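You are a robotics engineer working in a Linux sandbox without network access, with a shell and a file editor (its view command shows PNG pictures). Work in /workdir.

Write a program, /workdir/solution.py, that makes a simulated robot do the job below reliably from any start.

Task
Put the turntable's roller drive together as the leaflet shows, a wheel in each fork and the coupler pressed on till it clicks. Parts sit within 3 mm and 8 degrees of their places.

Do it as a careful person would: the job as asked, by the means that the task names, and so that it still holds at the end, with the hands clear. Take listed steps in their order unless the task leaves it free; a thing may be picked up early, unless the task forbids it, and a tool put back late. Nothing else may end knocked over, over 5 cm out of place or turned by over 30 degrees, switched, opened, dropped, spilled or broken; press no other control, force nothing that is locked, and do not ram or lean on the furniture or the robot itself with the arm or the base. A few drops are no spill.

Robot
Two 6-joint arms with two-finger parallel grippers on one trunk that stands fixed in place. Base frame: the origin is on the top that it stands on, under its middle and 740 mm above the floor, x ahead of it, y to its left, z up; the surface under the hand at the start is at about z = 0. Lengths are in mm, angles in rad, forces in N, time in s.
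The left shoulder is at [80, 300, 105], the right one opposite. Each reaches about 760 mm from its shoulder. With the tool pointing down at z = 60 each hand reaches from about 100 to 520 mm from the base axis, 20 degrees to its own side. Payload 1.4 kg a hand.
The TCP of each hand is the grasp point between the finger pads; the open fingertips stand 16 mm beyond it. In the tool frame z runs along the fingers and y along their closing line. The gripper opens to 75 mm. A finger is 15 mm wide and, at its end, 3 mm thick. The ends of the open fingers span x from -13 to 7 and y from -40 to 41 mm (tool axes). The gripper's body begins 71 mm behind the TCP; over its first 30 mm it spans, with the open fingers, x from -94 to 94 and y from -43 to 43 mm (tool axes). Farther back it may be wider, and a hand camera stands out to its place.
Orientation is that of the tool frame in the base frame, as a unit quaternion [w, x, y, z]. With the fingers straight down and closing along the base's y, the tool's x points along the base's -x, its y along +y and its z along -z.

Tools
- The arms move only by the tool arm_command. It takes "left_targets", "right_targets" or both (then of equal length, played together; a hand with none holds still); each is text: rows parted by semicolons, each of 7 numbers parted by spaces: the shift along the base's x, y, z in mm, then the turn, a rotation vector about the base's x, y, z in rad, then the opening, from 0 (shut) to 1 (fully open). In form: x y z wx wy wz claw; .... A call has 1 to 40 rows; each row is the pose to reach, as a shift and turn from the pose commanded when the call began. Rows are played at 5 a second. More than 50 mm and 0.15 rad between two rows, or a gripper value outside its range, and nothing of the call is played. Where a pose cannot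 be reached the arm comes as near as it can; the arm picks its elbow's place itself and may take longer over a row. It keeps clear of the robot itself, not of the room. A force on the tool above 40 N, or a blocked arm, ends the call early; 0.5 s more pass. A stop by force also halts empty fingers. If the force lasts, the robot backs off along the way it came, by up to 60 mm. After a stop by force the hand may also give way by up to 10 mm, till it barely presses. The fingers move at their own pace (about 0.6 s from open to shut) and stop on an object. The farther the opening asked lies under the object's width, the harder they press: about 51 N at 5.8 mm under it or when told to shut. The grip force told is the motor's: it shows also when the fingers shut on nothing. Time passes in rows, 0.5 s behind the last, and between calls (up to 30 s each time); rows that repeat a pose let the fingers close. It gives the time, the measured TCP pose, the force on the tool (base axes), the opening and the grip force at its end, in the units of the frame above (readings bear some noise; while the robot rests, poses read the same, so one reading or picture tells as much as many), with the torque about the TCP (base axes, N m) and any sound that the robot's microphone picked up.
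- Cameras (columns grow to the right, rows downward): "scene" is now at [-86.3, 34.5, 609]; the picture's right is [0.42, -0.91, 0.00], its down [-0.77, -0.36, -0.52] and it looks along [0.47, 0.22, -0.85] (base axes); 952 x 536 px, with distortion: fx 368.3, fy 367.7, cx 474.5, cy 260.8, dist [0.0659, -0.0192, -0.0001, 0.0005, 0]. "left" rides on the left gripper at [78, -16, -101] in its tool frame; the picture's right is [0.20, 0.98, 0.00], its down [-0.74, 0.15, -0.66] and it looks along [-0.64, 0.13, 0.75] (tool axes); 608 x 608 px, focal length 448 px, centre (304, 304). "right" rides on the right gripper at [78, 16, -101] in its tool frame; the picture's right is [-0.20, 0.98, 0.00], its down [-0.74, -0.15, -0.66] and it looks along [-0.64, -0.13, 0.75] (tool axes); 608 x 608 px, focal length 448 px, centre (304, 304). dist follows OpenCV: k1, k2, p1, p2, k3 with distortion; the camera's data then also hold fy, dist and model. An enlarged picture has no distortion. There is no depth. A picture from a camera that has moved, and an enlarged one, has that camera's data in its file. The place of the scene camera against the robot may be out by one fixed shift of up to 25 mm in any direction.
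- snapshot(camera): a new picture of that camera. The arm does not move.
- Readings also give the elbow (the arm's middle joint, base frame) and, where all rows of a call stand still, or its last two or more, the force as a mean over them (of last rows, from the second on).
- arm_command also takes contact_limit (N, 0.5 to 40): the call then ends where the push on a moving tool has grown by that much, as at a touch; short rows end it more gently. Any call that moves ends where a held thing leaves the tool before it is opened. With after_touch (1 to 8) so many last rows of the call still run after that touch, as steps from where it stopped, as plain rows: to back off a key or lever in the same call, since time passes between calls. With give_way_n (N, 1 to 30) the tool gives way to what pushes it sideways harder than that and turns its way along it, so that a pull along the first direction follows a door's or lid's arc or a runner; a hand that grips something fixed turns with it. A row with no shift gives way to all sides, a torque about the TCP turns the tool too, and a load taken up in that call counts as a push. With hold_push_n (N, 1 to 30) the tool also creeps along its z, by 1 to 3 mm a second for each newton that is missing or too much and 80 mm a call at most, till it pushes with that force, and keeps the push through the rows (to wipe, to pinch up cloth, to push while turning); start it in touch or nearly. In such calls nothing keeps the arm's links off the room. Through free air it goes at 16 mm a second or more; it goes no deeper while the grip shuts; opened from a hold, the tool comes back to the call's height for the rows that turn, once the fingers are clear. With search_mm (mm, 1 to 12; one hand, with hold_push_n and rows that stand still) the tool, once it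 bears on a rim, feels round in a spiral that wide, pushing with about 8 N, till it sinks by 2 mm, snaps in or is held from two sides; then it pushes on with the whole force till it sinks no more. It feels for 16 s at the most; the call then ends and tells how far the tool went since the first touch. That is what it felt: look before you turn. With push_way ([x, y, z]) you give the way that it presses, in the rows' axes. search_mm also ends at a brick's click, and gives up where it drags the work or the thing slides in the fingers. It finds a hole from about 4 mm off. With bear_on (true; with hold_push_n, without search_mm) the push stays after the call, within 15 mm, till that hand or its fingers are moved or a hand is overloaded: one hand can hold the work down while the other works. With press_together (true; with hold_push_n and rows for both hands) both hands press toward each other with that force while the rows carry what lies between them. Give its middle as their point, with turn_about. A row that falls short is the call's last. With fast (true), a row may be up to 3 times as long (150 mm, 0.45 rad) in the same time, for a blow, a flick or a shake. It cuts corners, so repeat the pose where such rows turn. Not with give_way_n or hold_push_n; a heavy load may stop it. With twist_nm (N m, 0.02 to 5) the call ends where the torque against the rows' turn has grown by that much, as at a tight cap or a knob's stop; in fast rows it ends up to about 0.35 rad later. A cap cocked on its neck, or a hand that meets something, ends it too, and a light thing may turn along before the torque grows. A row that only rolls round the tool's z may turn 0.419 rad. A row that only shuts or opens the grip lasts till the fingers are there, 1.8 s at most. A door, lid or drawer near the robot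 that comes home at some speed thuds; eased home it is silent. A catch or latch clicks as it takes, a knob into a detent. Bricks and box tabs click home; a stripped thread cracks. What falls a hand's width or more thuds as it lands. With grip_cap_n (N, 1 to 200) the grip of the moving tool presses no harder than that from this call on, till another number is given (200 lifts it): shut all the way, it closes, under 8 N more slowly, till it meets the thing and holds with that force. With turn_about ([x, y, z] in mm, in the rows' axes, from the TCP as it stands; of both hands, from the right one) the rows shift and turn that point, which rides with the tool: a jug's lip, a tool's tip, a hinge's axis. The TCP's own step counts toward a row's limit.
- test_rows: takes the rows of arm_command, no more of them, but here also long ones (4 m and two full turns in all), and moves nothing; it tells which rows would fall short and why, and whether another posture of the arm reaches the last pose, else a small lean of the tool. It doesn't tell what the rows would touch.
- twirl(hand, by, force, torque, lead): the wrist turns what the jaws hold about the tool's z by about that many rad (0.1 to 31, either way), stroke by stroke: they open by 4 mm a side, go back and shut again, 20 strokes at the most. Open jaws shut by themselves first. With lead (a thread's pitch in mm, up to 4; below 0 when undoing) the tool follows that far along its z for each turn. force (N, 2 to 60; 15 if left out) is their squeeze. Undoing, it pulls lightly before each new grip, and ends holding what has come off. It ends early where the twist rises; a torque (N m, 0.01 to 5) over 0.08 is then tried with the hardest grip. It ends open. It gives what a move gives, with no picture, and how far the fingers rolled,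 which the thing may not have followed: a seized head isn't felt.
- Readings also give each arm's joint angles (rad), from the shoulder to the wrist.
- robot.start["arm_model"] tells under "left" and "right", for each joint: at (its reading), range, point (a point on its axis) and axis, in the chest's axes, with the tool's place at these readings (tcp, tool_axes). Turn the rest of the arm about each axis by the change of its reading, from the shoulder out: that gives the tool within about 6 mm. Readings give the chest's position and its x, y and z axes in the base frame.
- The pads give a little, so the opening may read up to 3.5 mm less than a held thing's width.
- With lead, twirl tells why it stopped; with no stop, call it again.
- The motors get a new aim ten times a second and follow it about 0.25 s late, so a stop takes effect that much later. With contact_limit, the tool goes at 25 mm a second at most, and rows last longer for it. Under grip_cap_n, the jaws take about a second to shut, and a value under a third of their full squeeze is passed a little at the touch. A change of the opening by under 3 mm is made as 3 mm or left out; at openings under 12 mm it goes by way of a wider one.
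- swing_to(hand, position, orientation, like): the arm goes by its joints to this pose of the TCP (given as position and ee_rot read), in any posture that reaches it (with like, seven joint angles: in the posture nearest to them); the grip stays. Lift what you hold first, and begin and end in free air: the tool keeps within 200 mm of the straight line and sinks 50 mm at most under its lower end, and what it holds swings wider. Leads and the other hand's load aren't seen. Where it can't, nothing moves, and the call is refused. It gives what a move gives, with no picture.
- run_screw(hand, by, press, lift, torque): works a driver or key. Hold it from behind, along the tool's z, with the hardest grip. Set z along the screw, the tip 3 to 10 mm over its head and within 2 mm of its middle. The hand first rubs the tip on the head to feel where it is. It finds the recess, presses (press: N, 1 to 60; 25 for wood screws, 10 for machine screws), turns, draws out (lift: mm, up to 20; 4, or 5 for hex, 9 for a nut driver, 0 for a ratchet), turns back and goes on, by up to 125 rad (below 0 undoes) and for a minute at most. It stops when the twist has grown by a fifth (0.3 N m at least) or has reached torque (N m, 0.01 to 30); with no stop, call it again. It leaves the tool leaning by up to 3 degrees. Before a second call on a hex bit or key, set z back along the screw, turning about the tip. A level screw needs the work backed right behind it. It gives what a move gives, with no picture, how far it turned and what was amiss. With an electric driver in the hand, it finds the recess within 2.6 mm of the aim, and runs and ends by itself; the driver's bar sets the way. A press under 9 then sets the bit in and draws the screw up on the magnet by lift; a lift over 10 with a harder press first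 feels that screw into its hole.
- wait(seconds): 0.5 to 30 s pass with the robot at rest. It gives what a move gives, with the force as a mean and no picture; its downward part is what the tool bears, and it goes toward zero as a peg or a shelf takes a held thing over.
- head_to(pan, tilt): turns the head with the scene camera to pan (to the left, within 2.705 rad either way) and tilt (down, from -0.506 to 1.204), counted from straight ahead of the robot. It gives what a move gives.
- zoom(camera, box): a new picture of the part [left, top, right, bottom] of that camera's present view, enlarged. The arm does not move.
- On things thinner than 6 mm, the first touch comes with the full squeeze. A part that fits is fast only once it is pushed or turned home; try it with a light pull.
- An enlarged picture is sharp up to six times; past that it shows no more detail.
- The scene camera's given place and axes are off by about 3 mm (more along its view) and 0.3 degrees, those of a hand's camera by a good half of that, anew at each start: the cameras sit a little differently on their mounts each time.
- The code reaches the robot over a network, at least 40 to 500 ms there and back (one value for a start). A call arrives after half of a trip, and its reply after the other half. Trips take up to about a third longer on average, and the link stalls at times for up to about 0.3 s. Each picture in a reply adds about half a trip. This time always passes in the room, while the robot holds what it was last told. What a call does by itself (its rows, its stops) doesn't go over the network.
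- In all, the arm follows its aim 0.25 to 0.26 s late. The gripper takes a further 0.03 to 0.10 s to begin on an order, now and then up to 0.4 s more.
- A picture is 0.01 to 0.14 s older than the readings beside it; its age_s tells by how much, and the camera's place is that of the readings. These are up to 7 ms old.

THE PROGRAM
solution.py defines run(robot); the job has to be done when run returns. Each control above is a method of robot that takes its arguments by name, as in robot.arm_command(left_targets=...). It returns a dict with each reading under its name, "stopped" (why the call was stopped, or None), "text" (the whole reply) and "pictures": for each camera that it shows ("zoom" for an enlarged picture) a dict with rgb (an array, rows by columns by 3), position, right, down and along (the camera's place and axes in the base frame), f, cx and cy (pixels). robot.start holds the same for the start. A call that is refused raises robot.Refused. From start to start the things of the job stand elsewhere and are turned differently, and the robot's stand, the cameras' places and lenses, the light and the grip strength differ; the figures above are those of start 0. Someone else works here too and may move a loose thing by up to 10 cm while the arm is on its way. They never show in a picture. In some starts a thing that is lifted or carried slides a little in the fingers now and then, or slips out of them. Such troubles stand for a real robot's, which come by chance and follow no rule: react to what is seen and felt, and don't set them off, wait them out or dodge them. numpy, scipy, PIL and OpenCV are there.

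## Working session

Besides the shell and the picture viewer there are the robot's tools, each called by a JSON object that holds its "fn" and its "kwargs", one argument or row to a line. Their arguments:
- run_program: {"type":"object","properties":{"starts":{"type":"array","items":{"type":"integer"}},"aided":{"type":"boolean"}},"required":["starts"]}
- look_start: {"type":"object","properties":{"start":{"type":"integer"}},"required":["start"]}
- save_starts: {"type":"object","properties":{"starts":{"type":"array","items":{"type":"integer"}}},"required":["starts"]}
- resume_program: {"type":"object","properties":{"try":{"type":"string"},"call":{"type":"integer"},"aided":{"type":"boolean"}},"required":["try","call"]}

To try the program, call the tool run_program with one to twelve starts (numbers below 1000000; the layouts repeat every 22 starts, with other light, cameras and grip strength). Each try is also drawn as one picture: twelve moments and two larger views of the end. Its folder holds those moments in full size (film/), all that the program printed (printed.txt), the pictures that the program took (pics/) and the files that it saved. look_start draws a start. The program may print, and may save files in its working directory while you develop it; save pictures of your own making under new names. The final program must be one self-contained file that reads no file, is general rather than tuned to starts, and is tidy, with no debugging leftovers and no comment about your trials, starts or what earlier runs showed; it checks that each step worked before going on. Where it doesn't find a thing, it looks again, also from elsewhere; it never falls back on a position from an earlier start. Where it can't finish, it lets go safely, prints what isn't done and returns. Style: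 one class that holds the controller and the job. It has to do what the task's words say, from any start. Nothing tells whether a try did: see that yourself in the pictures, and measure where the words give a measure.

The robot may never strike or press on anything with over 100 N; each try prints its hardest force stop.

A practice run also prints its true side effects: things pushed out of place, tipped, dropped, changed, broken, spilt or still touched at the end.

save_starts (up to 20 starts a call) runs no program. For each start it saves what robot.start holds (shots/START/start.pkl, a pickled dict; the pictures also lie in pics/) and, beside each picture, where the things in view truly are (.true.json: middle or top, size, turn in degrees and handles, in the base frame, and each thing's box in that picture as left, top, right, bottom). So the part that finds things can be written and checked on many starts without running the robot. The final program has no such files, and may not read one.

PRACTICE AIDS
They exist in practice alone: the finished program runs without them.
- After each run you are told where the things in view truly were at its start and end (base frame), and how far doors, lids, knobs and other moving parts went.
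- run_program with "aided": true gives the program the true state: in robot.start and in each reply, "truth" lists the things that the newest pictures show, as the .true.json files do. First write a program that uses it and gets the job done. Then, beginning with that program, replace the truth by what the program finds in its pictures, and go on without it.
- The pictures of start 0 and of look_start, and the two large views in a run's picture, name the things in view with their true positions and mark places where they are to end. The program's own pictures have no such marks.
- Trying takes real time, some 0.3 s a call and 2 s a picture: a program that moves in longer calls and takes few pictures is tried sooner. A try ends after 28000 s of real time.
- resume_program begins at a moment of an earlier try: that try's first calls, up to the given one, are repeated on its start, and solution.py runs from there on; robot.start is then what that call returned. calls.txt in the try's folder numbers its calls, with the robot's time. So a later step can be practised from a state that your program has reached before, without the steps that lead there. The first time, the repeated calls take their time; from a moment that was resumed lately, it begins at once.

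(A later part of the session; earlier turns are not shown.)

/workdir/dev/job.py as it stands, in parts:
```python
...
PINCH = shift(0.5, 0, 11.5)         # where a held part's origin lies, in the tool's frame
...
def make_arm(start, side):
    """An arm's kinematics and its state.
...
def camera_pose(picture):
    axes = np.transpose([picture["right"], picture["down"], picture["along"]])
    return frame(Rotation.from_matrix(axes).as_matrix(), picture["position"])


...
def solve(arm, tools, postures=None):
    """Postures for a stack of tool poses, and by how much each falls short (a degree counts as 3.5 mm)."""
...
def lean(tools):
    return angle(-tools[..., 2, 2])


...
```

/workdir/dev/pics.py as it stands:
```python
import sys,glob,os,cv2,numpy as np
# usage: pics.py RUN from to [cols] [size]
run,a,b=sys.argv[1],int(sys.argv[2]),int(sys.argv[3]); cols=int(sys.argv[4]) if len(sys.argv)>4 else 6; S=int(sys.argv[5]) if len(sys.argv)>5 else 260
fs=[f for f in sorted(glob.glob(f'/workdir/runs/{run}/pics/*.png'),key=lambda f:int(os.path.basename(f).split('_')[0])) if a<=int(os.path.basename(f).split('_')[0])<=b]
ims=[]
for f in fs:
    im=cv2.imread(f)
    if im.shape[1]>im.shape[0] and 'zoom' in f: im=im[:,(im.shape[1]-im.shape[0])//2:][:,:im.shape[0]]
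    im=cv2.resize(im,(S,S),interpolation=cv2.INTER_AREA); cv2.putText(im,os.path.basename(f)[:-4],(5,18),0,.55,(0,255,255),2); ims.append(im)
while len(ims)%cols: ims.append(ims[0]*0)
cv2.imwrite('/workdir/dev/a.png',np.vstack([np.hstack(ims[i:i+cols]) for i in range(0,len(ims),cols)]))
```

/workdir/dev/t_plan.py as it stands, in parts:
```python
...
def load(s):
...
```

{"fn": "run_program", "kwargs": {
  "starts": [6600,6601,6603,6604,6605,6607,6608,6611,6618,6621,6624,6632],
  "aided": false
}}

```text
start 6600: the program ran to its end; ended at 345 s after 303 calls; force stops 0; side effects: none; picture: runs/045_start6600/film.png
truly, at the start (base frame, mm): turntable plinth middle [242.0, 268.0, 30.0], turned 91.0 degrees; roller guide middle [229.0, 569.0, 8.0], turned -133.0 degrees; turntable wheel middle [317.0, 15.0, 11.0], turned -171.0 degrees; turntable wheel middle [315.0, 70.0, 11.0], turned 103.0 degrees; turntable wheel middle [104.0, 40.0, 11.0], turned -72.0 degrees; drive coupler middle [-15.0, 126.0, 9.0], turned 73.0 degrees; leaflet middle [514.0, 340.0, 133.0], turned -100.0 degrees; wheel rest middle [182.0, -35.0, 4.0], turned -90.0 degrees
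truly, at the end (base frame, mm): turntable plinth middle [242.0, 268.0, 30.0], turned 91.0 degrees; roller guide middle [259.0, 268.0, 42.0], turned -90.0 degrees; turntable wheel middle [323.0, 268.0, 45.0], turned 180.0 degrees; turntable wheel middle [202.0, 337.0, 45.0], turned 120.0 degrees; turntable wheel middle [203.0, 198.0, 45.0], turned -120.0 degrees; drive coupler middle [242.0, 268.0, 60.0], turned 151.0 degrees; wheel rest middle [182.0, -35.0, 4.0], turned -90.0 degrees; leaflet middle [514.0, 340.0, 133.0], turned -100.0 degrees
Trying again, as the wheel slipped out of the fingers.

start 6601: the program ran to its end; ended at 598 s after 489 calls; force stops 0; side effects: none; picture: runs/045_start6601/film.png
truly, at the start (base frame, mm): turntable plinth middle [323.0, 360.0, 30.0], turned -80.0 degrees; roller guide middle [353.0, 619.0, 8.0], turned 25.0 degrees; turntable wheel middle [308.0, 21.0, 11.0], turned 44.0 degrees; turntable wheel middle [206.0, 163.0, 11.0], turned -41.0 degrees; drive coupler middle [394.0, 78.0, 9.0], turned 179.0 degrees; wheel rest middle [232.0, 15.0, 4.0], turned -90.0 degrees
truly, at the end (base frame, mm): turntable plinth middle [323.0, 360.0, 30.0], turned -80.0 degrees; roller guide middle [339.0, 363.0, 42.0], turned -81.0 degrees; turntable wheel middle [402.0, 374.0, 45.0], turned -171.0 degrees; turntable wheel middle [294.0, 286.0, 45.0], turned -110.0 degrees; turntable wheel middle [271.0, 422.0, 45.0], turned -50.0 degrees; drive coupler middle [323.0, 360.0, 60.0], turned 160.0 degrees; wheel rest middle [232.0, 15.0, 4.0], turned -90.0 degrees; leaflet middle [589.0, 344.0, 133.0], turned -89.0 degrees
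Trying again, as the hand does not come to its mark.
Trying again, as the left arm was stopped: out of reach.

start 6603: the program ran to its end; ended at 372 s after 291 calls; force stops 0; side effects: none; picture: runs/045_start6603/film.png
truly, at the start (base frame, mm): turntable plinth middle [315.0, 259.0, 30.0], turned -98.0 degrees; roller guide middle [247.0, 548.0, 8.0], turned 101.0 degrees; turntable wheel middle [88.0, 36.0, 11.0], turned 41.0 degrees; turntable wheel middle [373.0, -129.0, 11.0], turned -4.0 degrees; turntable wheel middle [255.0, 60.0, 11.0], turned -4.0 degrees; drive coupler middle [285.0, -46.0, 9.0], turned -101.0 degrees; leaflet middle [588.0, 300.0, 133.0], turned -90.0 degrees; wheel rest middle [232.0, -85.0, 4.0], turned -90.0 degrees
truly, at the end (base frame, mm): turntable plinth middle [315.0, 259.0, 30.0], turned -98.0 degrees; roller guide middle [309.0, 274.0, 42.0], turned 22.0 degrees; turntable wheel middle [267.0, 196.0, 45.0], turned 52.0 degrees; turntable wheel middle [395.0, 248.0, 45.0], turned -8.0 degrees; turntable wheel middle [285.0, 333.0, 45.0], turned -68.0 degrees; drive coupler middle [315.0, 259.0, 60.0], turned -98.0 degrees; wheel rest middle [232.0, -85.0, 4.0], turned -90.0 degrees; leaflet middle [588.0, 300.0, 133.0], turned -90.0 degrees

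start 6604: the program ran to its end; ended at 417 s after 351 calls; force stops 0; side effects: none; picture: runs/045_start6604/film.png
truly, at the start (base frame, mm): turntable plinth middle [295.0, 224.0, 30.0], turned -91.0 degrees; roller guide middle [124.0, 484.0, 8.0], turned 60.0 degrees; turntable wheel middle [103.0, 102.0, 11.0], turned 63.0 degrees; turntable wheel middle [164.0, 70.0, 11.0], turned 124.0 degrees; turntable wheel middle [435.0, 77.0, 11.0], turned -61.0 degrees; drive coupler middle [434.0, -180.0, 9.0], turned 116.0 degrees; leaflet middle [596.0, 154.0, 133.0], turned -89.0 degrees; wheel rest middle [232.0, -85.0, 4.0], turned -90.0 degrees
truly, at the end (base frame, mm): turntable plinth middle [295.0, 224.0, 30.0], turned -91.0 degrees; roller guide middle [312.0, 223.0, 42.0], turned -90.0 degrees; turntable wheel middle [376.0, 224.0, 45.0], turned -179.0 degrees; turntable wheel middle [255.0, 154.0, 45.0], turned -120.0 degrees; turntable wheel middle [255.0, 293.0, 45.0], turned -60.0 degrees; drive coupler middle [295.0, 224.0, 60.0], turned 149.0 degrees; wheel rest middle [232.0, -85.0, 4.0], turned -90.0 degrees
Trying again, as the wheel slipped out of the fingers.

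start 6605: the program ran to its end; ended at 410 s after 291 calls; force stops 0; side effects: none; picture: runs/045_start6605/film.png
truly, at the start (base frame, mm): turntable plinth middle [278.0, 264.0, 30.0], turned 87.0 degrees; roller guide middle [264.0, 528.0, 8.0], turned -142.0 degrees; turntable wheel middle [281.0, -205.0, 11.0], turned 130.0 degrees; turntable wheel middle [149.0, 54.0, 11.0], turned 37.0 degrees; turntable wheel middle [329.0, 37.0, 11.0], turned 174.0 degrees; drive coupler middle [278.0, 67.0, 9.0], turned -93.0 degrees; leaflet middle [595.0, 199.0, 133.0], turned -91.0 degrees; wheel rest middle [232.0, -85.0, 4.0], turned -90.0 degrees
truly, at the end (base frame, mm): turntable plinth middle [278.0, 264.0, 30.0], turned 87.0 degrees; roller guide middle [270.0, 249.0, 42.0], turned 148.0 degrees; turntable wheel middle [242.0, 334.0, 45.0], turned 118.0 degrees; turntable wheel middle [236.0, 195.0, 45.0], turned 58.0 degrees; turntable wheel middle [359.0, 260.0, 45.0], turned 178.0 degrees; drive coupler middle [278.0, 264.0, 60.0], turned -93.0 degrees; wheel rest middle [232.0, -85.0, 4.0], turned -90.0 degrees

start 6607: the program ran to its end; ended at 405 s after 267 calls; force stops 0; side effects: none; picture: runs/045_start6607/film.png
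truly, at the start (base frame, mm): turntable plinth middle [329.0, 248.0, 30.0], turned -78.0 degrees; roller guide middle [351.0, 542.0, 8.0], turned 4.0 degrees; turntable wheel middle [221.0, 79.0, 11.0], turned 59.0 degrees; turntable wheel middle [292.0, -165.0, 11.0], turned 35.0 degrees; turntable wheel middle [331.0, 82.0, 11.0], turned -20.0 degrees; drive coupler middle [331.0, -38.0, 9.0], turned -6.0 degrees; leaflet middle [600.0, 214.0, 133.0], turned -89.0 degrees; wheel rest middle [232.0, -85.0, 4.0], turned -90.0 degrees
truly, at the end (base frame, mm): turntable plinth middle [329.0, 248.0, 30.0], turned -78.0 degrees; roller guide middle [318.0, 261.0, 42.0], turned 41.0 degrees; turntable wheel middle [302.0, 173.0, 45.0], turned 71.0 degrees; turntable wheel middle [276.0, 309.0, 45.0], turned -49.0 degrees; turntable wheel middle [407.0, 264.0, 45.0], turned 11.0 degrees; drive coupler middle [329.0, 248.0, 60.0], turned 162.0 degrees; wheel rest middle [232.0, -85.0, 4.0], turned -90.0 degrees

start 6608: the program ran to its end; ended at 345 s after 281 calls; force stops 0; side effects: none; picture: runs/045_start6608/film.png
truly, at the start (base frame, mm): turntable plinth middle [241.0, 236.0, 30.0], turned 177.0 degrees; roller guide middle [201.0, 563.0, 8.0], turned -32.0 degrees; turntable wheel middle [83.0, 94.0, 11.0], turned -25.0 degrees; turntable wheel middle [122.0, -3.0, 11.0], turned 12.0 degrees; turntable wheel middle [330.0, 0.0, 11.0], turned -1.0 degrees; drive coupler middle [-41.0, 96.0, 9.0], turned -141.0 degrees; leaflet middle [551.0, 288.0, 133.0], turned -89.0 degrees; wheel rest middle [182.0, -35.0, 4.0], turned -90.0 degrees
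truly, at the end (base frame, mm): turntable plinth middle [241.0, 236.0, 30.0], turned 177.0 degrees; roller guide middle [258.0, 235.0, 42.0], turned -94.0 degrees; turntable wheel middle [196.0, 170.0, 45.0], turned -124.0 degrees; turntable wheel middle [321.0, 231.0, 45.0], turned -4.0 degrees; turntable wheel middle [206.0, 308.0, 45.0], turned -64.0 degrees; drive coupler middle [241.0, 236.0, 60.0], turned 27.0 degrees; wheel rest middle [182.0, -35.0, 4.0], turned -90.0 degrees; leaflet middle [551.0, 288.0, 133.0], turned -89.0 degrees

start 6611: the program ran to its end; ended at 416 s after 283 calls; force stops 0; side effects: none; picture: runs/045_start6611/film.png
truly, at the start (base frame, mm): turntable plinth middle [296.0, 248.0, 30.0], turned 8.0 degrees; roller guide middle [259.0, 500.0, 8.0], turned -27.0 degrees; turntable wheel middle [457.0, 67.0, 11.0], turned 143.0 degrees; turntable wheel middle [340.0, 67.0, 11.0], turned 175.0 degrees; turntable wheel middle [327.0, -1.0, 11.0], turned -154.0 degrees; drive coupler middle [152.0, 77.0, 9.0], turned -177.0 degrees; leaflet middle [552.0, 380.0, 133.0], turned -94.0 degrees; wheel rest middle [232.0, 15.0, 4.0], turned -90.0 degrees
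truly, at the end (base frame, mm): turntable plinth middle [296.0, 248.0, 30.0], turned 8.0 degrees; roller guide middle [313.0, 250.0, 42.0], turned -82.0 degrees; turntable wheel middle [266.0, 174.0, 45.0], turned 68.0 degrees; turntable wheel middle [247.0, 312.0, 45.0], turned 128.0 degrees; turntable wheel middle [376.0, 259.0, 45.0], turned -172.0 degrees; drive coupler middle [296.0, 248.0, 60.0], turned -82.0 degrees; leaflet middle [552.0, 380.0, 133.0], turned -94.0 degrees; wheel rest middle [232.0, 15.0, 4.0], turned -90.0 degrees

start 6618: the program ran to its end; ended at 442 s after 306 calls; force stops 0; side effects: none; picture: runs/045_start6618/film.png
truly, at the start (base frame, mm): turntable plinth middle [263.0, 278.0, 30.0], turned -106.0 degrees; roller guide middle [161.0, 532.0, 8.0], turned -80.0 degrees; turntable wheel middle [354.0, 19.0, 11.0], turned 38.0 degrees; turntable wheel middle [36.0, 95.0, 11.0], turned 64.0 degrees; turntable wheel middle [326.0, 100.0, 11.0], turned 100.0 degrees; drive coupler middle [103.0, 55.0, 9.0], turned 110.0 degrees; leaflet middle [532.0, 319.0, 133.0], turned -86.0 degrees; wheel rest middle [182.0, -35.0, 4.0], turned -90.0 degrees
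truly, at the end (base frame, mm): turntable plinth middle [263.0, 278.0, 30.0], turned -106.0 degrees; roller guide middle [252.0, 266.0, 42.0], turned 134.0 degrees; turntable wheel middle [341.0, 257.0, 45.0], turned -16.0 degrees; turntable wheel middle [243.0, 355.0, 45.0], turned 104.0 degrees; turntable wheel middle [206.0, 222.0, 45.0], turned -136.0 degrees; drive coupler middle [263.0, 278.0, 60.0], turned 133.0 degrees; wheel rest middle [182.0, -35.0, 4.0], turned -90.0 degrees; leaflet middle [532.0, 319.0, 133.0], turned -86.0 degrees

start 6621: the program ran to its end; ended at 501 s after 427 calls; force stops 0; side effects: none; picture: runs/045_start6621/film.png
truly, at the start (base frame, mm): turntable plinth middle [289.0, 331.0, 30.0], turned 92.0 degrees; roller guide middle [310.0, 643.0, 8.0], turned 97.0 degrees; turntable wheel middle [163.0, -15.0, 11.0], turned -128.0 degrees; turntable wheel middle [52.0, 158.0, 11.0], turned -38.0 degrees; turntable wheel middle [310.0, 166.0, 11.0], turned -76.0 degrees; drive coupler middle [136.0, 114.0, 9.0], turned 156.0 degrees; leaflet middle [554.0, 338.0, 133.0], turned -97.0 degrees; wheel rest middle [232.0, 15.0, 4.0], turned -90.0 degrees
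truly, at the end (base frame, mm): turntable plinth middle [289.0, 331.0, 30.0], turned 92.0 degrees; roller guide middle [281.0, 316.0, 42.0], turned 153.0 degrees; turntable wheel middle [369.0, 334.0, 45.0], turned 3.0 degrees; turntable wheel middle [246.0, 399.0, 45.0], turned -57.0 degrees; turntable wheel middle [252.0, 259.0, 45.0], turned 63.0 degrees; drive coupler middle [289.0, 331.0, 60.0], turned 152.0 degrees; wheel rest middle [232.0, 15.0, 4.0], turned -90.0 degrees; leaflet middle [554.0, 338.0, 133.0], turned -97.0 degrees
Trying again, as the left arm has no clear posture for its next step.

start 6624: the program ran to its end; ended at 488 s after 358 calls; force stops 0; side effects: none; picture: runs/045_start6624/film.png
truly, at the start (base frame, mm): turntable plinth middle [265.0, -218.0, 30.0], turned 73.0 degrees; roller guide middle [221.0, 85.0, 8.0], turned -140.0 degrees; turntable wheel middle [362.0, -496.0, 11.0], turned -20.0 degrees; turntable wheel middle [317.0, -509.0, 11.0], turned 63.0 degrees; turntable wheel middle [94.0, -538.0, 11.0], turned 124.0 degrees; drive coupler middle [95.0, -428.0, 9.0], turned -171.0 degrees; wheel rest middle [232.0, -485.0, 4.0], turned -90.0 degrees; leaflet middle [575.0, -94.0, 133.0], turned -81.0 degrees
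truly, at the end (base frame, mm): turntable plinth middle [265.0, -218.0, 30.0], turned 73.0 degrees; roller guide middle [281.0, -222.0, 42.0], turned -107.0 degrees; turntable wheel middle [247.0, -139.0, 45.0], turned 103.0 degrees; turntable wheel middle [206.0, -272.0, 45.0], turned 43.0 degrees; turntable wheel middle [341.0, -241.0, 45.0], turned 163.0 degrees; drive coupler middle [265.0, -218.0, 60.0], turned -108.0 degrees; wheel rest middle [232.0, -485.0, 4.0], turned -90.0 degrees
Trying again, as the roller guide is no longer where it was seen.
Trying again, as the right arm has no clear posture for its next step.

start 6632: the program ran to its end; ended at 462 s after 386 calls; force stops 0; side effects: none; picture: runs/045_start6632/film.png
truly, at the start (base frame, mm): turntable plinth middle [302.0, -223.0, 30.0], turned 140.0 degrees; roller guide middle [183.0, 51.0, 8.0], turned 65.0 degrees; turntable wheel middle [588.0, -367.0, 11.0], turned 175.0 degrees; turntable wheel middle [436.0, -321.0, 11.0], turned 177.0 degrees; turntable wheel middle [417.0, -569.0, 11.0], turned 100.0 degrees; drive coupler middle [648.0, -404.0, 9.0], turned 73.0 degrees; leaflet middle [570.0, -93.0, 133.0], turned -54.0 degrees; wheel rest middle [507.0, -462.0, 4.0], turned -45.0 degrees
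truly, at the end (base frame, mm): turntable plinth middle [302.0, -223.0, 30.0], turned 140.0 degrees; roller guide middle [312.0, -209.0, 42.0], turned -39.0 degrees; turntable wheel middle [223.0, -209.0, 45.0], turned 171.0 degrees; turntable wheel middle [353.0, -161.0, 45.0], turned -129.0 degrees; turntable wheel middle [330.0, -297.0, 45.0], turned 110.0 degrees; drive coupler middle [302.0, -223.0, 60.0], turned 80.0 degrees; wheel rest middle [507.0, -462.0, 4.0], turned -45.0 degrees
```

```bash
cd /workdir; . dev/env; cat > dev/measure.py <<'E'
import numpy as np
# start: plinth x y yaw | guide x y z yaw | 3 x wheel x y z yaw | coupler x y z yaw   (copied from the replies)
D = """6602 265 -218 73 253 -229 42 134 246 -140 45 104 208 -274 45 44 342 -240 45 164 265 -218 60 -107
6606 319 -170 -47 303 -165 42 73 243 -146 45 163 378 -116 45 43 337 -248 45 103 319 -170 60 -47
6610 302 -223 140 313 -209 42 -40 223 -208 45 170 354 -161 45 -130 330 -297 45 111 302 -223 60 80
6609 332 201 -97 325 216 42 23 284 138 45 53 300 275 45 -67 411 192 45 173 332 201 60 23
6612 341 291 95 357 293 42 -85 294 357 45 125 420 298 45 -175 307 219 45 -115 341 291 60 34
6613 250 308 -91 267 307 42 -90 330 308 45 0 209 238 45 -120 210 377 45 -60 250 308 60 29
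6614 353 203 -93 345 217 42 28 432 200 45 178 310 134 45 57 315 274 45 118 353 203 60 26
6615 278 327 -88 269 341 42 34 232 394 45 124 243 255 45 64 358 333 45 4 278 327 60 -88
6616 302 268 -83 295 253 42 157 270 195 45 67 381 278 45 -173 253 333 45 -53 302 268 60 -84
6617 341 122 88 358 122 42 -93 422 119 45 177 305 194 45 117 298 55 45 57 341 122 60 147
6619 267 170 -90 259 185 42 29 226 102 45 59 347 168 45 -1 229 241 45 119 267 170 60 -90
6620 235 281 -90 227 295 42 30 195 212 45 -121 315 281 45 0 195 351 45 -60 235 281 60 30
6600 242 268 91 259 268 42 -90 323 268 45 180 202 337 45 120 203 198 45 -120 242 268 60 151
6601 323 360 -80 339 363 42 -81 402 374 45 -171 294 286 45 -110 271 422 45 -50 323 360 60 160
6603 315 259 -98 309 274 42 22 267 196 45 52 395 248 45 -8 285 333 45 -68 315 259 60 -98
6604 295 224 -91 312 223 42 -90 376 224 45 -179 255 154 45 -120 255 293 45 -60 295 224 60 149
6605 278 264 87 270 249 42 148 242 334 45 118 236 195 45 58 359 260 45 178 278 264 60 -93
6607 329 248 -78 318 261 42 41 302 173 45 71 276 309 45 -49 407 264 45 11 329 248 60 162
6608 241 236 177 258 235 42 -94 196 170 45 -124 321 231 45 -4 206 308 45 -64 241 236 60 27
6611 296 248 8 313 250 42 -82 266 174 45 68 247 312 45 128 376 259 45 -172 296 248 60 -82
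6618 263 278 -106 252 266 42 134 341 257 45 -16 243 355 45 104 206 222 45 -136 263 278 60 133
6621 289 331 92 281 316 42 153 369 334 45 3 246 399 45 -57 252 259 45 63 289 331 60 152
6624 265 -218 73 281 -222 42 -107 247 -139 45 103 206 -272 45 43 341 -241 45 163 265 -218 60 -108
6632 302 -223 140 312 -209 42 -39 223 -209 45 171 353 -161 45 -129 330 -297 45 110 302 -223 60 80"""
wrap = lambda a, m: (a + m / 2) % m - m / 2
out = []
for l in D.split('\n'):
    v = np.array(l.split(), float); p, g, w, c = v[1:4], v[4:8], v[8:20].reshape(3, 4), v[20:]
    a = np.radians(g[3] + 90 + np.array([0, 120, 240])); forks = p[:2] + 80 * np.c_[np.cos(a), np.sin(a)]
    d = np.linalg.norm(w[:, None, :2] - forks, axis=2); k = d.argmin(1); assert sorted(k) == [0, 1, 2]
    out.append([d.min(1).max(), np.abs(wrap(w[:, 3] - np.degrees(a[k]), 180)).max(), abs(wrap(g[3] - p[2], 30)),
                np.linalg.norm(c[:2] - p[:2]), abs(wrap(c[3] - p[2], 30))])
print(len(out), 'worst: wheel off fork mm, wheel deg, guide deg, coupler mm, coupler deg', np.max(out, 0).round(1))
E
python dev/measure.py; cat dev/last.py; python dev/last.py $(cd runs; ls -d 044_* 045_*); cmp solution.py runs/045_start6600/solution.py && cp solution.py dev/final_045.py; ls runs/045_start6600/pics | wc -l
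```

```text
24 worst: wheel off fork mm, wheel deg, guide deg, coupler mm, coupler deg [1.7 1.  2.  0.  1. ]
import sys,glob,os,cv2,numpy as np
rows=[]
for run in sys.argv[1:]:
    fs=sorted(glob.glob(f'/workdir/runs/{run}/pics/*.png'),key=lambda f:int(os.path.basename(f).split('_')[0]))
    ims=[cv2.resize(cv2.imread(f),(300,300)) for f in fs[-6:]]
    cv2.putText(ims[0],run,(5,20),0,.6,(0,255,255),2); rows.append(np.hstack(ims))
cv2.imwrite('/workdir/dev/a.png',np.vstack(rows))
256
```

View /workdir/dev/a.png

```text
read_image /workdir/dev/a.png failed: ret.returncode=1, ret.stderr=b'convert: the picture is 1800x7200 pixels; each side may be at most 4096\n'
```

View /workdir/runs/045_start6601/film.png

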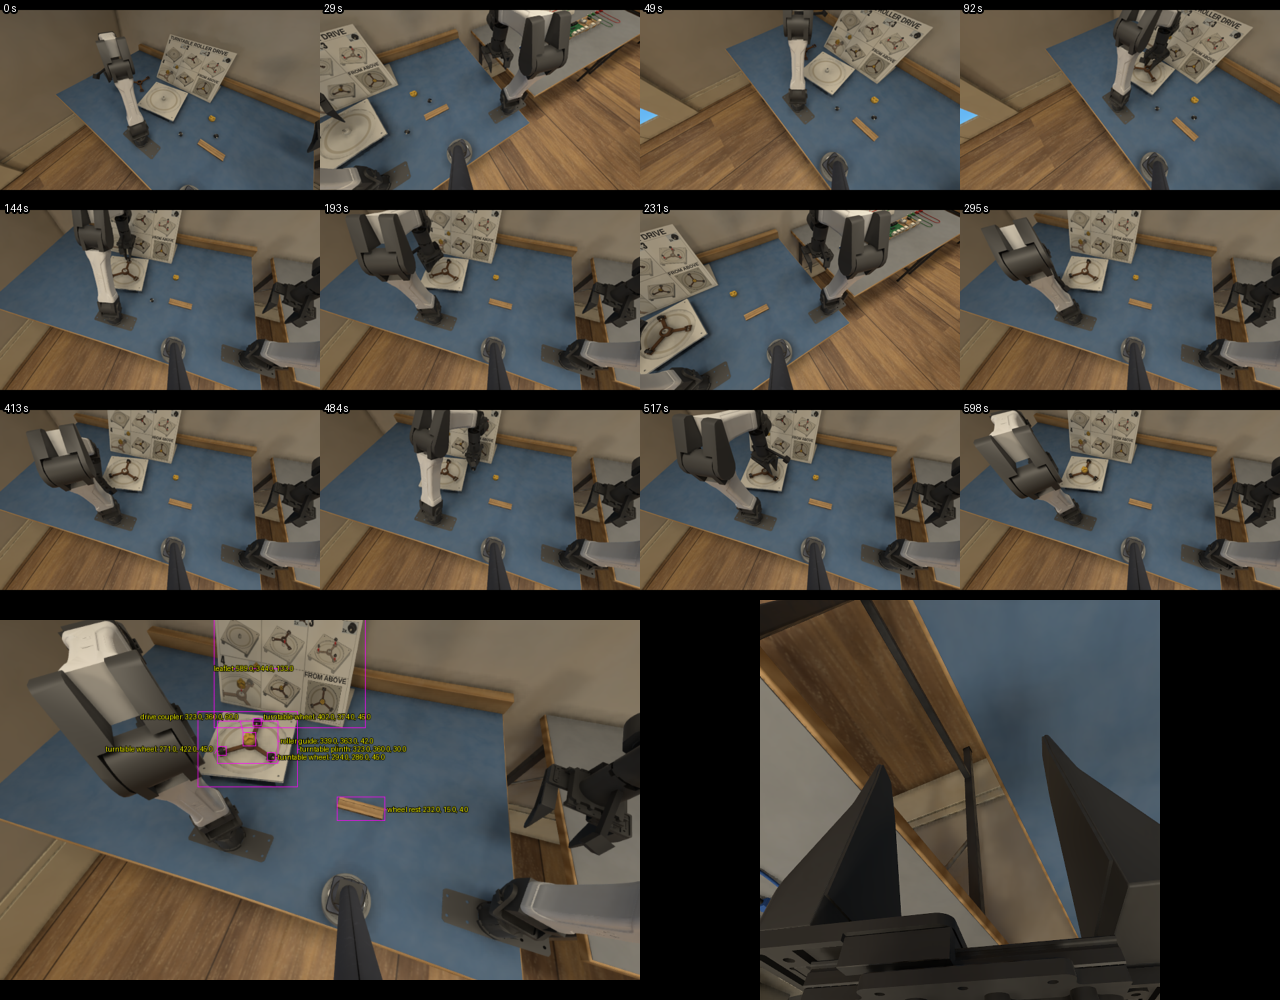

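```bash
cd /workdir; . dev/env; python - <<'E'
import glob,os,cv2,numpy as np
ims=[]
for d in sorted(glob.glob('runs/04[45]_*')):
    fs=sorted(glob.glob(d+'/pics/*.png'),key=lambda f:int(os.path.basename(f).split('_')[0]))
    im=cv2.resize(cv2.imread(fs[-2]),(290,290),interpolation=cv2.INTER_AREA); cv2.putText(im,d[-4:],(5,20),0,.6,(0,255,255),2); ims.append(im)
cv2.imwrite('dev/b.png',np.vstack([np.hstack(ims[i:i+6]) for i in range(0,24,6)]))
E
awk '$2>290 && $2<490' runs/045_start6601/calls.txt | awk '{printf "%s:%s:%s ", $1,int($2),substr($4,1,5)}'; echo; ls runs/045_start6601/pics/*.png | xargs -n1 basename | tr '\n' ' ' | tail -c 1700
```

```text
242:290:zoom 243:291:arm_c 244:291:test_ 245:295:arm_c 246:295:zoom 247:296:arm_c 248:296:test_ 249:300:arm_c 250:300:zoom 251:301:arm_c 252:301:test_ 253:305:arm_c 254:305:zoom 255:307:arm_c 256:307:test_ 257:311:arm_c 258:311:zoom 259:312:arm_c 260:312:test_ 261:317:arm_c 262:317:zoom 263:318:arm_c 264:318:test_ 265:322:arm_c 266:322:zoom 267:323:arm_c 268:324:test_ 269:328:arm_c 270:329:zoom 271:330:arm_c 272:331:snaps 273:331:zoom 274:333:arm_c 275:334:test_ 276:334:test_ 277:336:arm_c 278:336:snaps 279:336:zoom 280:337:test_ 281:338:arm_c 282:338:zoom 283:340:arm_c 284:340:test_ 285:347:arm_c 286:347:zoom 287:348:arm_c 288:349:test_ 289:354:arm_c 290:354:zoom 291:355:arm_c 292:355:test_ 293:360:arm_c 294:360:zoom 295:361:arm_c 296:361:test_ 297:366:arm_c 298:366:zoom 299:367:arm_c 300:367:test_ 301:372:arm_c 302:372:zoom 303:373:arm_c 304:373:test_ 305:377:arm_c 306:378:zoom 307:379:arm_c 308:379:test_ 309:383:arm_c 310:384:zoom 311:385:arm_c 312:385:test_ 313:389:arm_c 314:390:zoom 315:391:arm_c 316:391:test_ 317:396:arm_c 318:396:zoom 319:397:arm_c 320:397:test_ 321:402:arm_c 322:402:zoom 323:403:arm_c 324:403:test_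 325:408:arm_c 326:408:zoom 327:409:arm_c 328:410:test_ 329:412:arm_c 330:414:wait 331:415:swing 332:416:arm_c 333:417:snaps 334:417:zoom 335:419:arm_c 336:419:test_ 337:420:test_ 338:420:test_ 339:421:test_ 340:421:test_ 341:421:test_ 342:424:arm_c 343:424:snaps 344:424:zoom 345:425:test_ 346:426:arm_c 347:426:zoom 348:428:arm_c 349:428:zoom 350:429:arm_c 351:429:zoom 352:431:arm_c 353:432:arm_c 354:432:zoom 355:434:head_ 356:434:snaps 357:436:head_ 358:436:snaps 359:437:test_ 360:444:arm_c 361:445:arm_c 362:447:arm_c 363:448:arm_c 364:449:arm_c 365:450:test_ 366:453:arm_c 367:453:snaps 368:454:zoom 369:454:zoom 370:455:zoom 371:456:zoom 372:457:zoom 373:457:zoom 374:459:head_ 375:459:snaps 376:460:zoom 377:461:zoom 378:461:zoom 379:463:arm_c 380:463:test_ 381:467:arm_c 382:467:snaps 383:467:zoom 384:468:test_ 385:471:arm_c 386:471:snaps 387:472:zoom 388:473:test_ 389:474:arm_c 390:474:zoom 391:475:arm_c 392:475:zoom 393:477:arm_c 394:477:test_ 395:480:arm_c 396:481:zoom 397:483:arm_c 398:484:arm_c 399:484:zoom 400:485:test_ 
ng 199_zoom.png 200_zoom.png 201_zoom.png 202_zoom.png 203_zoom.png 204_zoom.png 206_scene.png 207_zoom.png 208_zoom.png 209_zoom.png 210_zoom.png 211_zoom.png 212_zoom.png 214_scene.png 215_zoom.png 216_zoom.png 217_zoom.png 218_zoom.png 219_zoom.png 220_zoom.png 223_left.png 224_zoom.png 225_zoom.png 226_zoom.png 227_zoom.png 228_zoom.png 229_zoom.png 232_scene.png 233_zoom.png 234_zoom.png 235_zoom.png 236_zoom.png 237_zoom.png 238_zoom.png 241_left.png 242_zoom.png 243_zoom.png 249_left.png 250_zoom.png 253_zoom.png 255_zoom.png 261_zoom.png 265_zoom.png 269_zoom.png 274_zoom.png 278_zoom.png 282_zoom.png 287_zoom.png 291_zoom.png 295_zoom.png 300_zoom.png 302_left.png 303_zoom.png 308_left.png 309_zoom.png 312_zoom.png 317_zoom.png 321_zoom.png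 325_zoom.png 330_zoom.png 334_zoom.png 338_zoom.png 342_zoom.png 347_zoom.png 351_zoom.png 355_zoom.png 359_zoom.png 367_left.png 368_zoom.png 377_left.png 378_zoom.png 381_zoom.png 383_zoom.png 385_zoom.png 388_zoom.png 390_scene.png 392_scene.png 401_left.png 402_zoom.png 403_zoom.png 404_zoom.png 405_zoom.png 406_zoom.png 407_zoom.png 410_scene.png 411_zoom.png 412_zoom.png 413_zoom.png 417_left.png 418_zoom.png 421_left.png 422_zoom.png 425_zoom.png 427_zoom.png 431_zoom.png 435_zoom.png 438_left.png 439_zoom.png 441_left.png 442_zoom.png 444_left.png 445_zoom.png 448_left.png 449_zoom.png 452_left.png 453_zoom.png 461_left.png 462_zoom.png 464_scene.png 465_zoom.png 469_left.png 470_zoom.png 473_zoom.png 475_zoom.png 477_zoom.png 480_zoom.png 483_left.png 484_zoom.png 486_left.png 487_zoom.png 491_left.png 493_zoom.png 496_left.png 497_zoom.png 514_left.png 516_zoom.png 519_left.png 520_zoom.png 523_left.png 524_zoom.png 
```

View /workdir/dev/b.png

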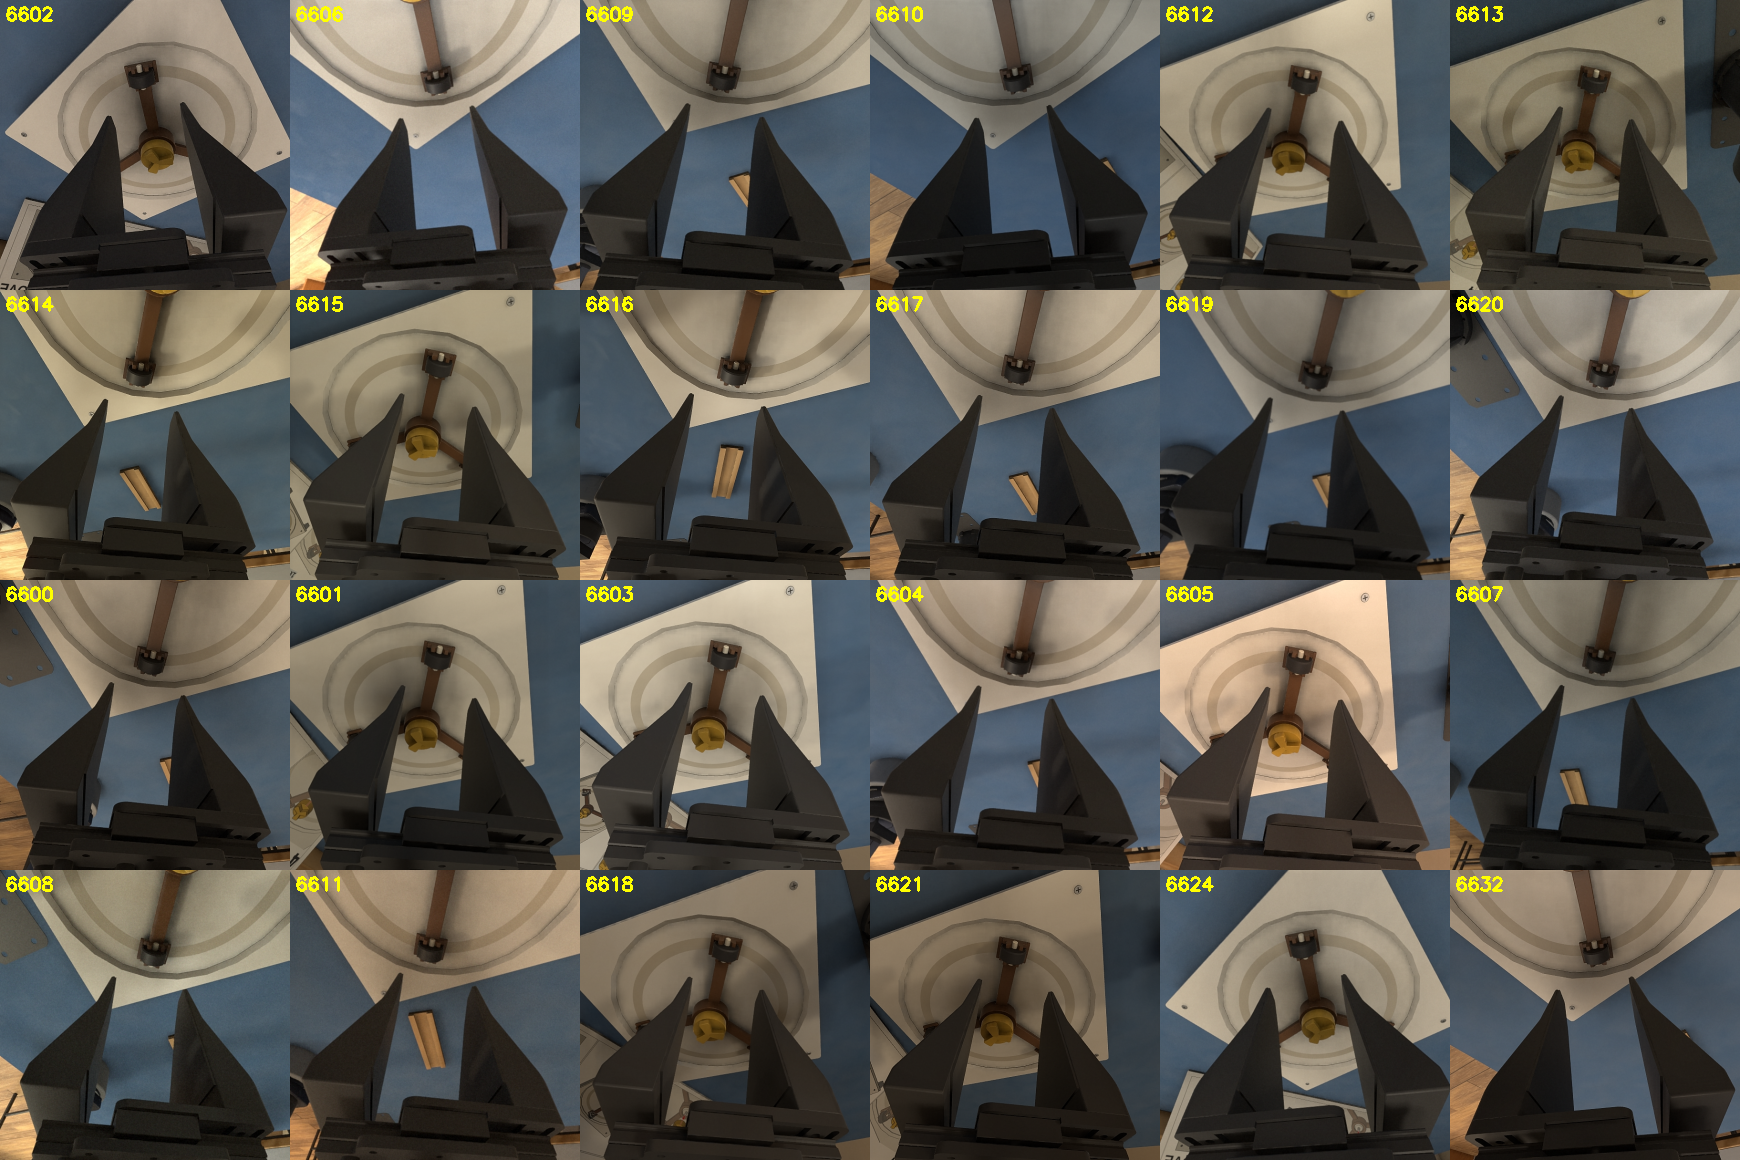

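```bash
cd /workdir; . dev/env; python dev/pics.py 045_start6601 241 388 8 210; python - <<'E'
import json,glob,os,pickle
from job import *
np.set_printoptions(precision=2, suppress=True, linewidth=200)
arm = make_arm(pickle.load(open('/workdir/shots/1/start.pkl','rb')),'left')
for f in sorted(glob.glob('/workdir/runs/045_start6601/pics/*.json'),key=lambda f:int(os.path.basename(f).split('_')[0])):
    n=int(os.path.basename(f).split('_')[0])
    if 249<=n<=388:
        t=camera_pose(json.load(open(f)))@inv(arm.eye); print(n, (t@PINCH)[:3,3], 'lean %.0f'%lean(t), solve(arm,t[None])[0][0], 'cam', camera_pose(json.load(open(f)))[:3,3])
E
```

```text
249 [126.34 393.45  63.56] lean 18 [-0.83 -0.12  2.24  1.32  1.68  0.15] cam [129.6 338.3 188.8]
250 [125.79 392.74  63.12] lean 18 [-0.83 -0.12  2.24  1.32  1.68  0.15] cam [129.3 337.7 188.4]
253 [124.36 391.33  63.9 ] lean 19 [-0.83 -0.12  2.24  1.33  1.68  0.15] cam [128.9 337.1 189.5]
255 [123.6  391.48  35.52] lean 19 [-0.84 -0.08  2.32  1.2   1.68  0.14] cam [127.4 337.6 161.3]
261 [122.26 390.06  17.26] lean 19 [-0.84 -0.03  2.37  1.12  1.69  0.14] cam [127.5 336.9 143.3]
265 [123.77 393.56  17.37] lean 19 [-0.84 -0.03  2.36  1.12  1.69  0.14] cam [128.4 338.7 142.7]
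269 [125.13 394.55  16.92] lean 18 [-0.84 -0.04  2.37  1.11  1.69  0.15] cam [129.1 338.4 141.7]
274 [124.26 393.86  17.33] lean 19 [-0.84 -0.04  2.37  1.11  1.69  0.15] cam [128.6 338.4 142.4]
278 [124.14 393.55  17.19] lean 19 [-0.84 -0.04  2.37  1.11  1.69  0.15] cam [128.5 338.4 142.4]
282 [124.48 394.14  18.04] lean 18 [-0.84 -0.04  2.36  1.12  1.69  0.15] cam [128.7 338.2 142.9]
287 [124.57 394.55  18.91] lean 18 [-0.84 -0.04  2.36  1.12  1.69  0.15] cam [128.9 338.9 143.9]
291 [124.09 395.92  18.95] lean 18 [-0.84 -0.04  2.36  1.12  1.7   0.14] cam [128.2 339.5 143.6]
295 [123.98 395.64  19.76] lean 18 [-0.84 -0.05  2.36  1.12  1.7   0.15] cam [128.3 339.  144.3]
300 [124.7  395.58  19.72] lean 18 [-0.84 -0.05  2.36  1.12  1.7   0.15] cam [128.6 339.  144.3]
302 [129.37 403.    81.97] lean 17 [-0.82 -0.14  2.16  1.38  1.72  0.17] cam [133.  340.3 203.6]
303 [129.48 403.01  81.98] lean 17 [-0.82 -0.14  2.16  1.38  1.72  0.17] cam [133.1 340.3 203.6]
308 [126.28 400.15  78.18] lean 22 [-0.65 -0.22  2.24  1.35  1.88  0.35] cam [135.5 315.3 185.2]
309 [126.21 400.16  78.09] lean 22 [-0.65 -0.22  2.24  1.35  1.88  0.35] cam [135.4 315.3 185.1]
312 [126.05 399.35  76.57] lean 22 [-0.65 -0.21  2.24  1.35  1.87  0.34] cam [136.  316.  184.7]
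317 [125.65 398.93  49.92] lean 22 [-0.65 -0.18  2.33  1.23  1.88  0.35] cam [135.8 314.9 157.5]
321 [124.25 396.19  44.42] lean 21 [-0.67 -0.16  2.34  1.21  1.85  0.33] cam [134.9 315.8 154.7]
325 [123.96 396.03  43.56] lean 22 [-0.67 -0.16  2.34  1.21  1.86  0.33] cam [135.  315.5 153.7]
330 [123.23 396.09  43.66] lean 22 [-0.67 -0.16  2.34  1.21  1.86  0.33] cam [134.5 316.  154.1]
334 [122.89 396.52  43.55] lean 22 [-0.67 -0.15  2.34  1.21  1.86  0.33] cam [134.7 316.8 154.2]
338 [123.62 396.37  43.48] lean 22 [-0.67 -0.16  2.34  1.21  1.85  0.33] cam [134.9 316.4 154. ]
342 [123.06 396.16  43.53] lean 22 [-0.67 -0.16  2.34  1.21  1.85  0.33] cam [134.4 316.4 154.2]
347 [123.59 396.13  43.65] lean 22 [-0.67 -0.16  2.34  1.21  1.85  0.33] cam [134.9 316.2 154.2]
351 [122.91 396.81  21.75] lean 22 [-0.67 -0.12  2.4   1.11  1.86  0.33] cam [134.4 316.9 132.3]
355 [121.95 397.96  23.26] lean 22 [-0.68 -0.12  2.4   1.12  1.86  0.33] cam [133.7 317.4 133.3]
359 [121.57 397.77  23.04] lean 22 [-0.68 -0.12  2.4   1.12  1.86  0.32] cam [133.5 317.4 133.2]
367 [122.46 396.92  72.73] lean 22 [-0.67 -0.2   2.26  1.34  1.86  0.33] cam [133.3 316.  182.6]
368 [122.47 396.93  72.73] lean 22 [-0.67 -0.2   2.26  1.34  1.86  0.33] cam [133.3 316.  182.6]
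377 [121.07 393.    61.93] lean 11 [-0.93 -0.28  2.31  1.27  1.68  0.3 ] cam [130.5 322.2 178.7]
378 [121.02 392.91  62.07] lean 11 [-0.93 -0.28  2.31  1.27  1.68  0.3 ] cam [130.5 322.2 178.9]
381 [122.3  394.08  61.98] lean 11 [-0.93 -0.28  2.31  1.27  1.68  0.29] cam [130.8 323.4 178.9]
383 [121.58 394.91  34.42] lean 11 [-0.94 -0.25  2.4   1.14  1.68  0.29] cam [130.3 323.7 151. ]
385 [120.58 393.59  12.47] lean 11 [-0.94 -0.22  2.47  1.04  1.68  0.29] cam [129.1 322.6 129.2]
388 [120.05 391.91  53.28] lean 11 [-0.93 -0.28  2.35  1.23  1.68  0.29] cam [128.8 321.1 170.1]
```

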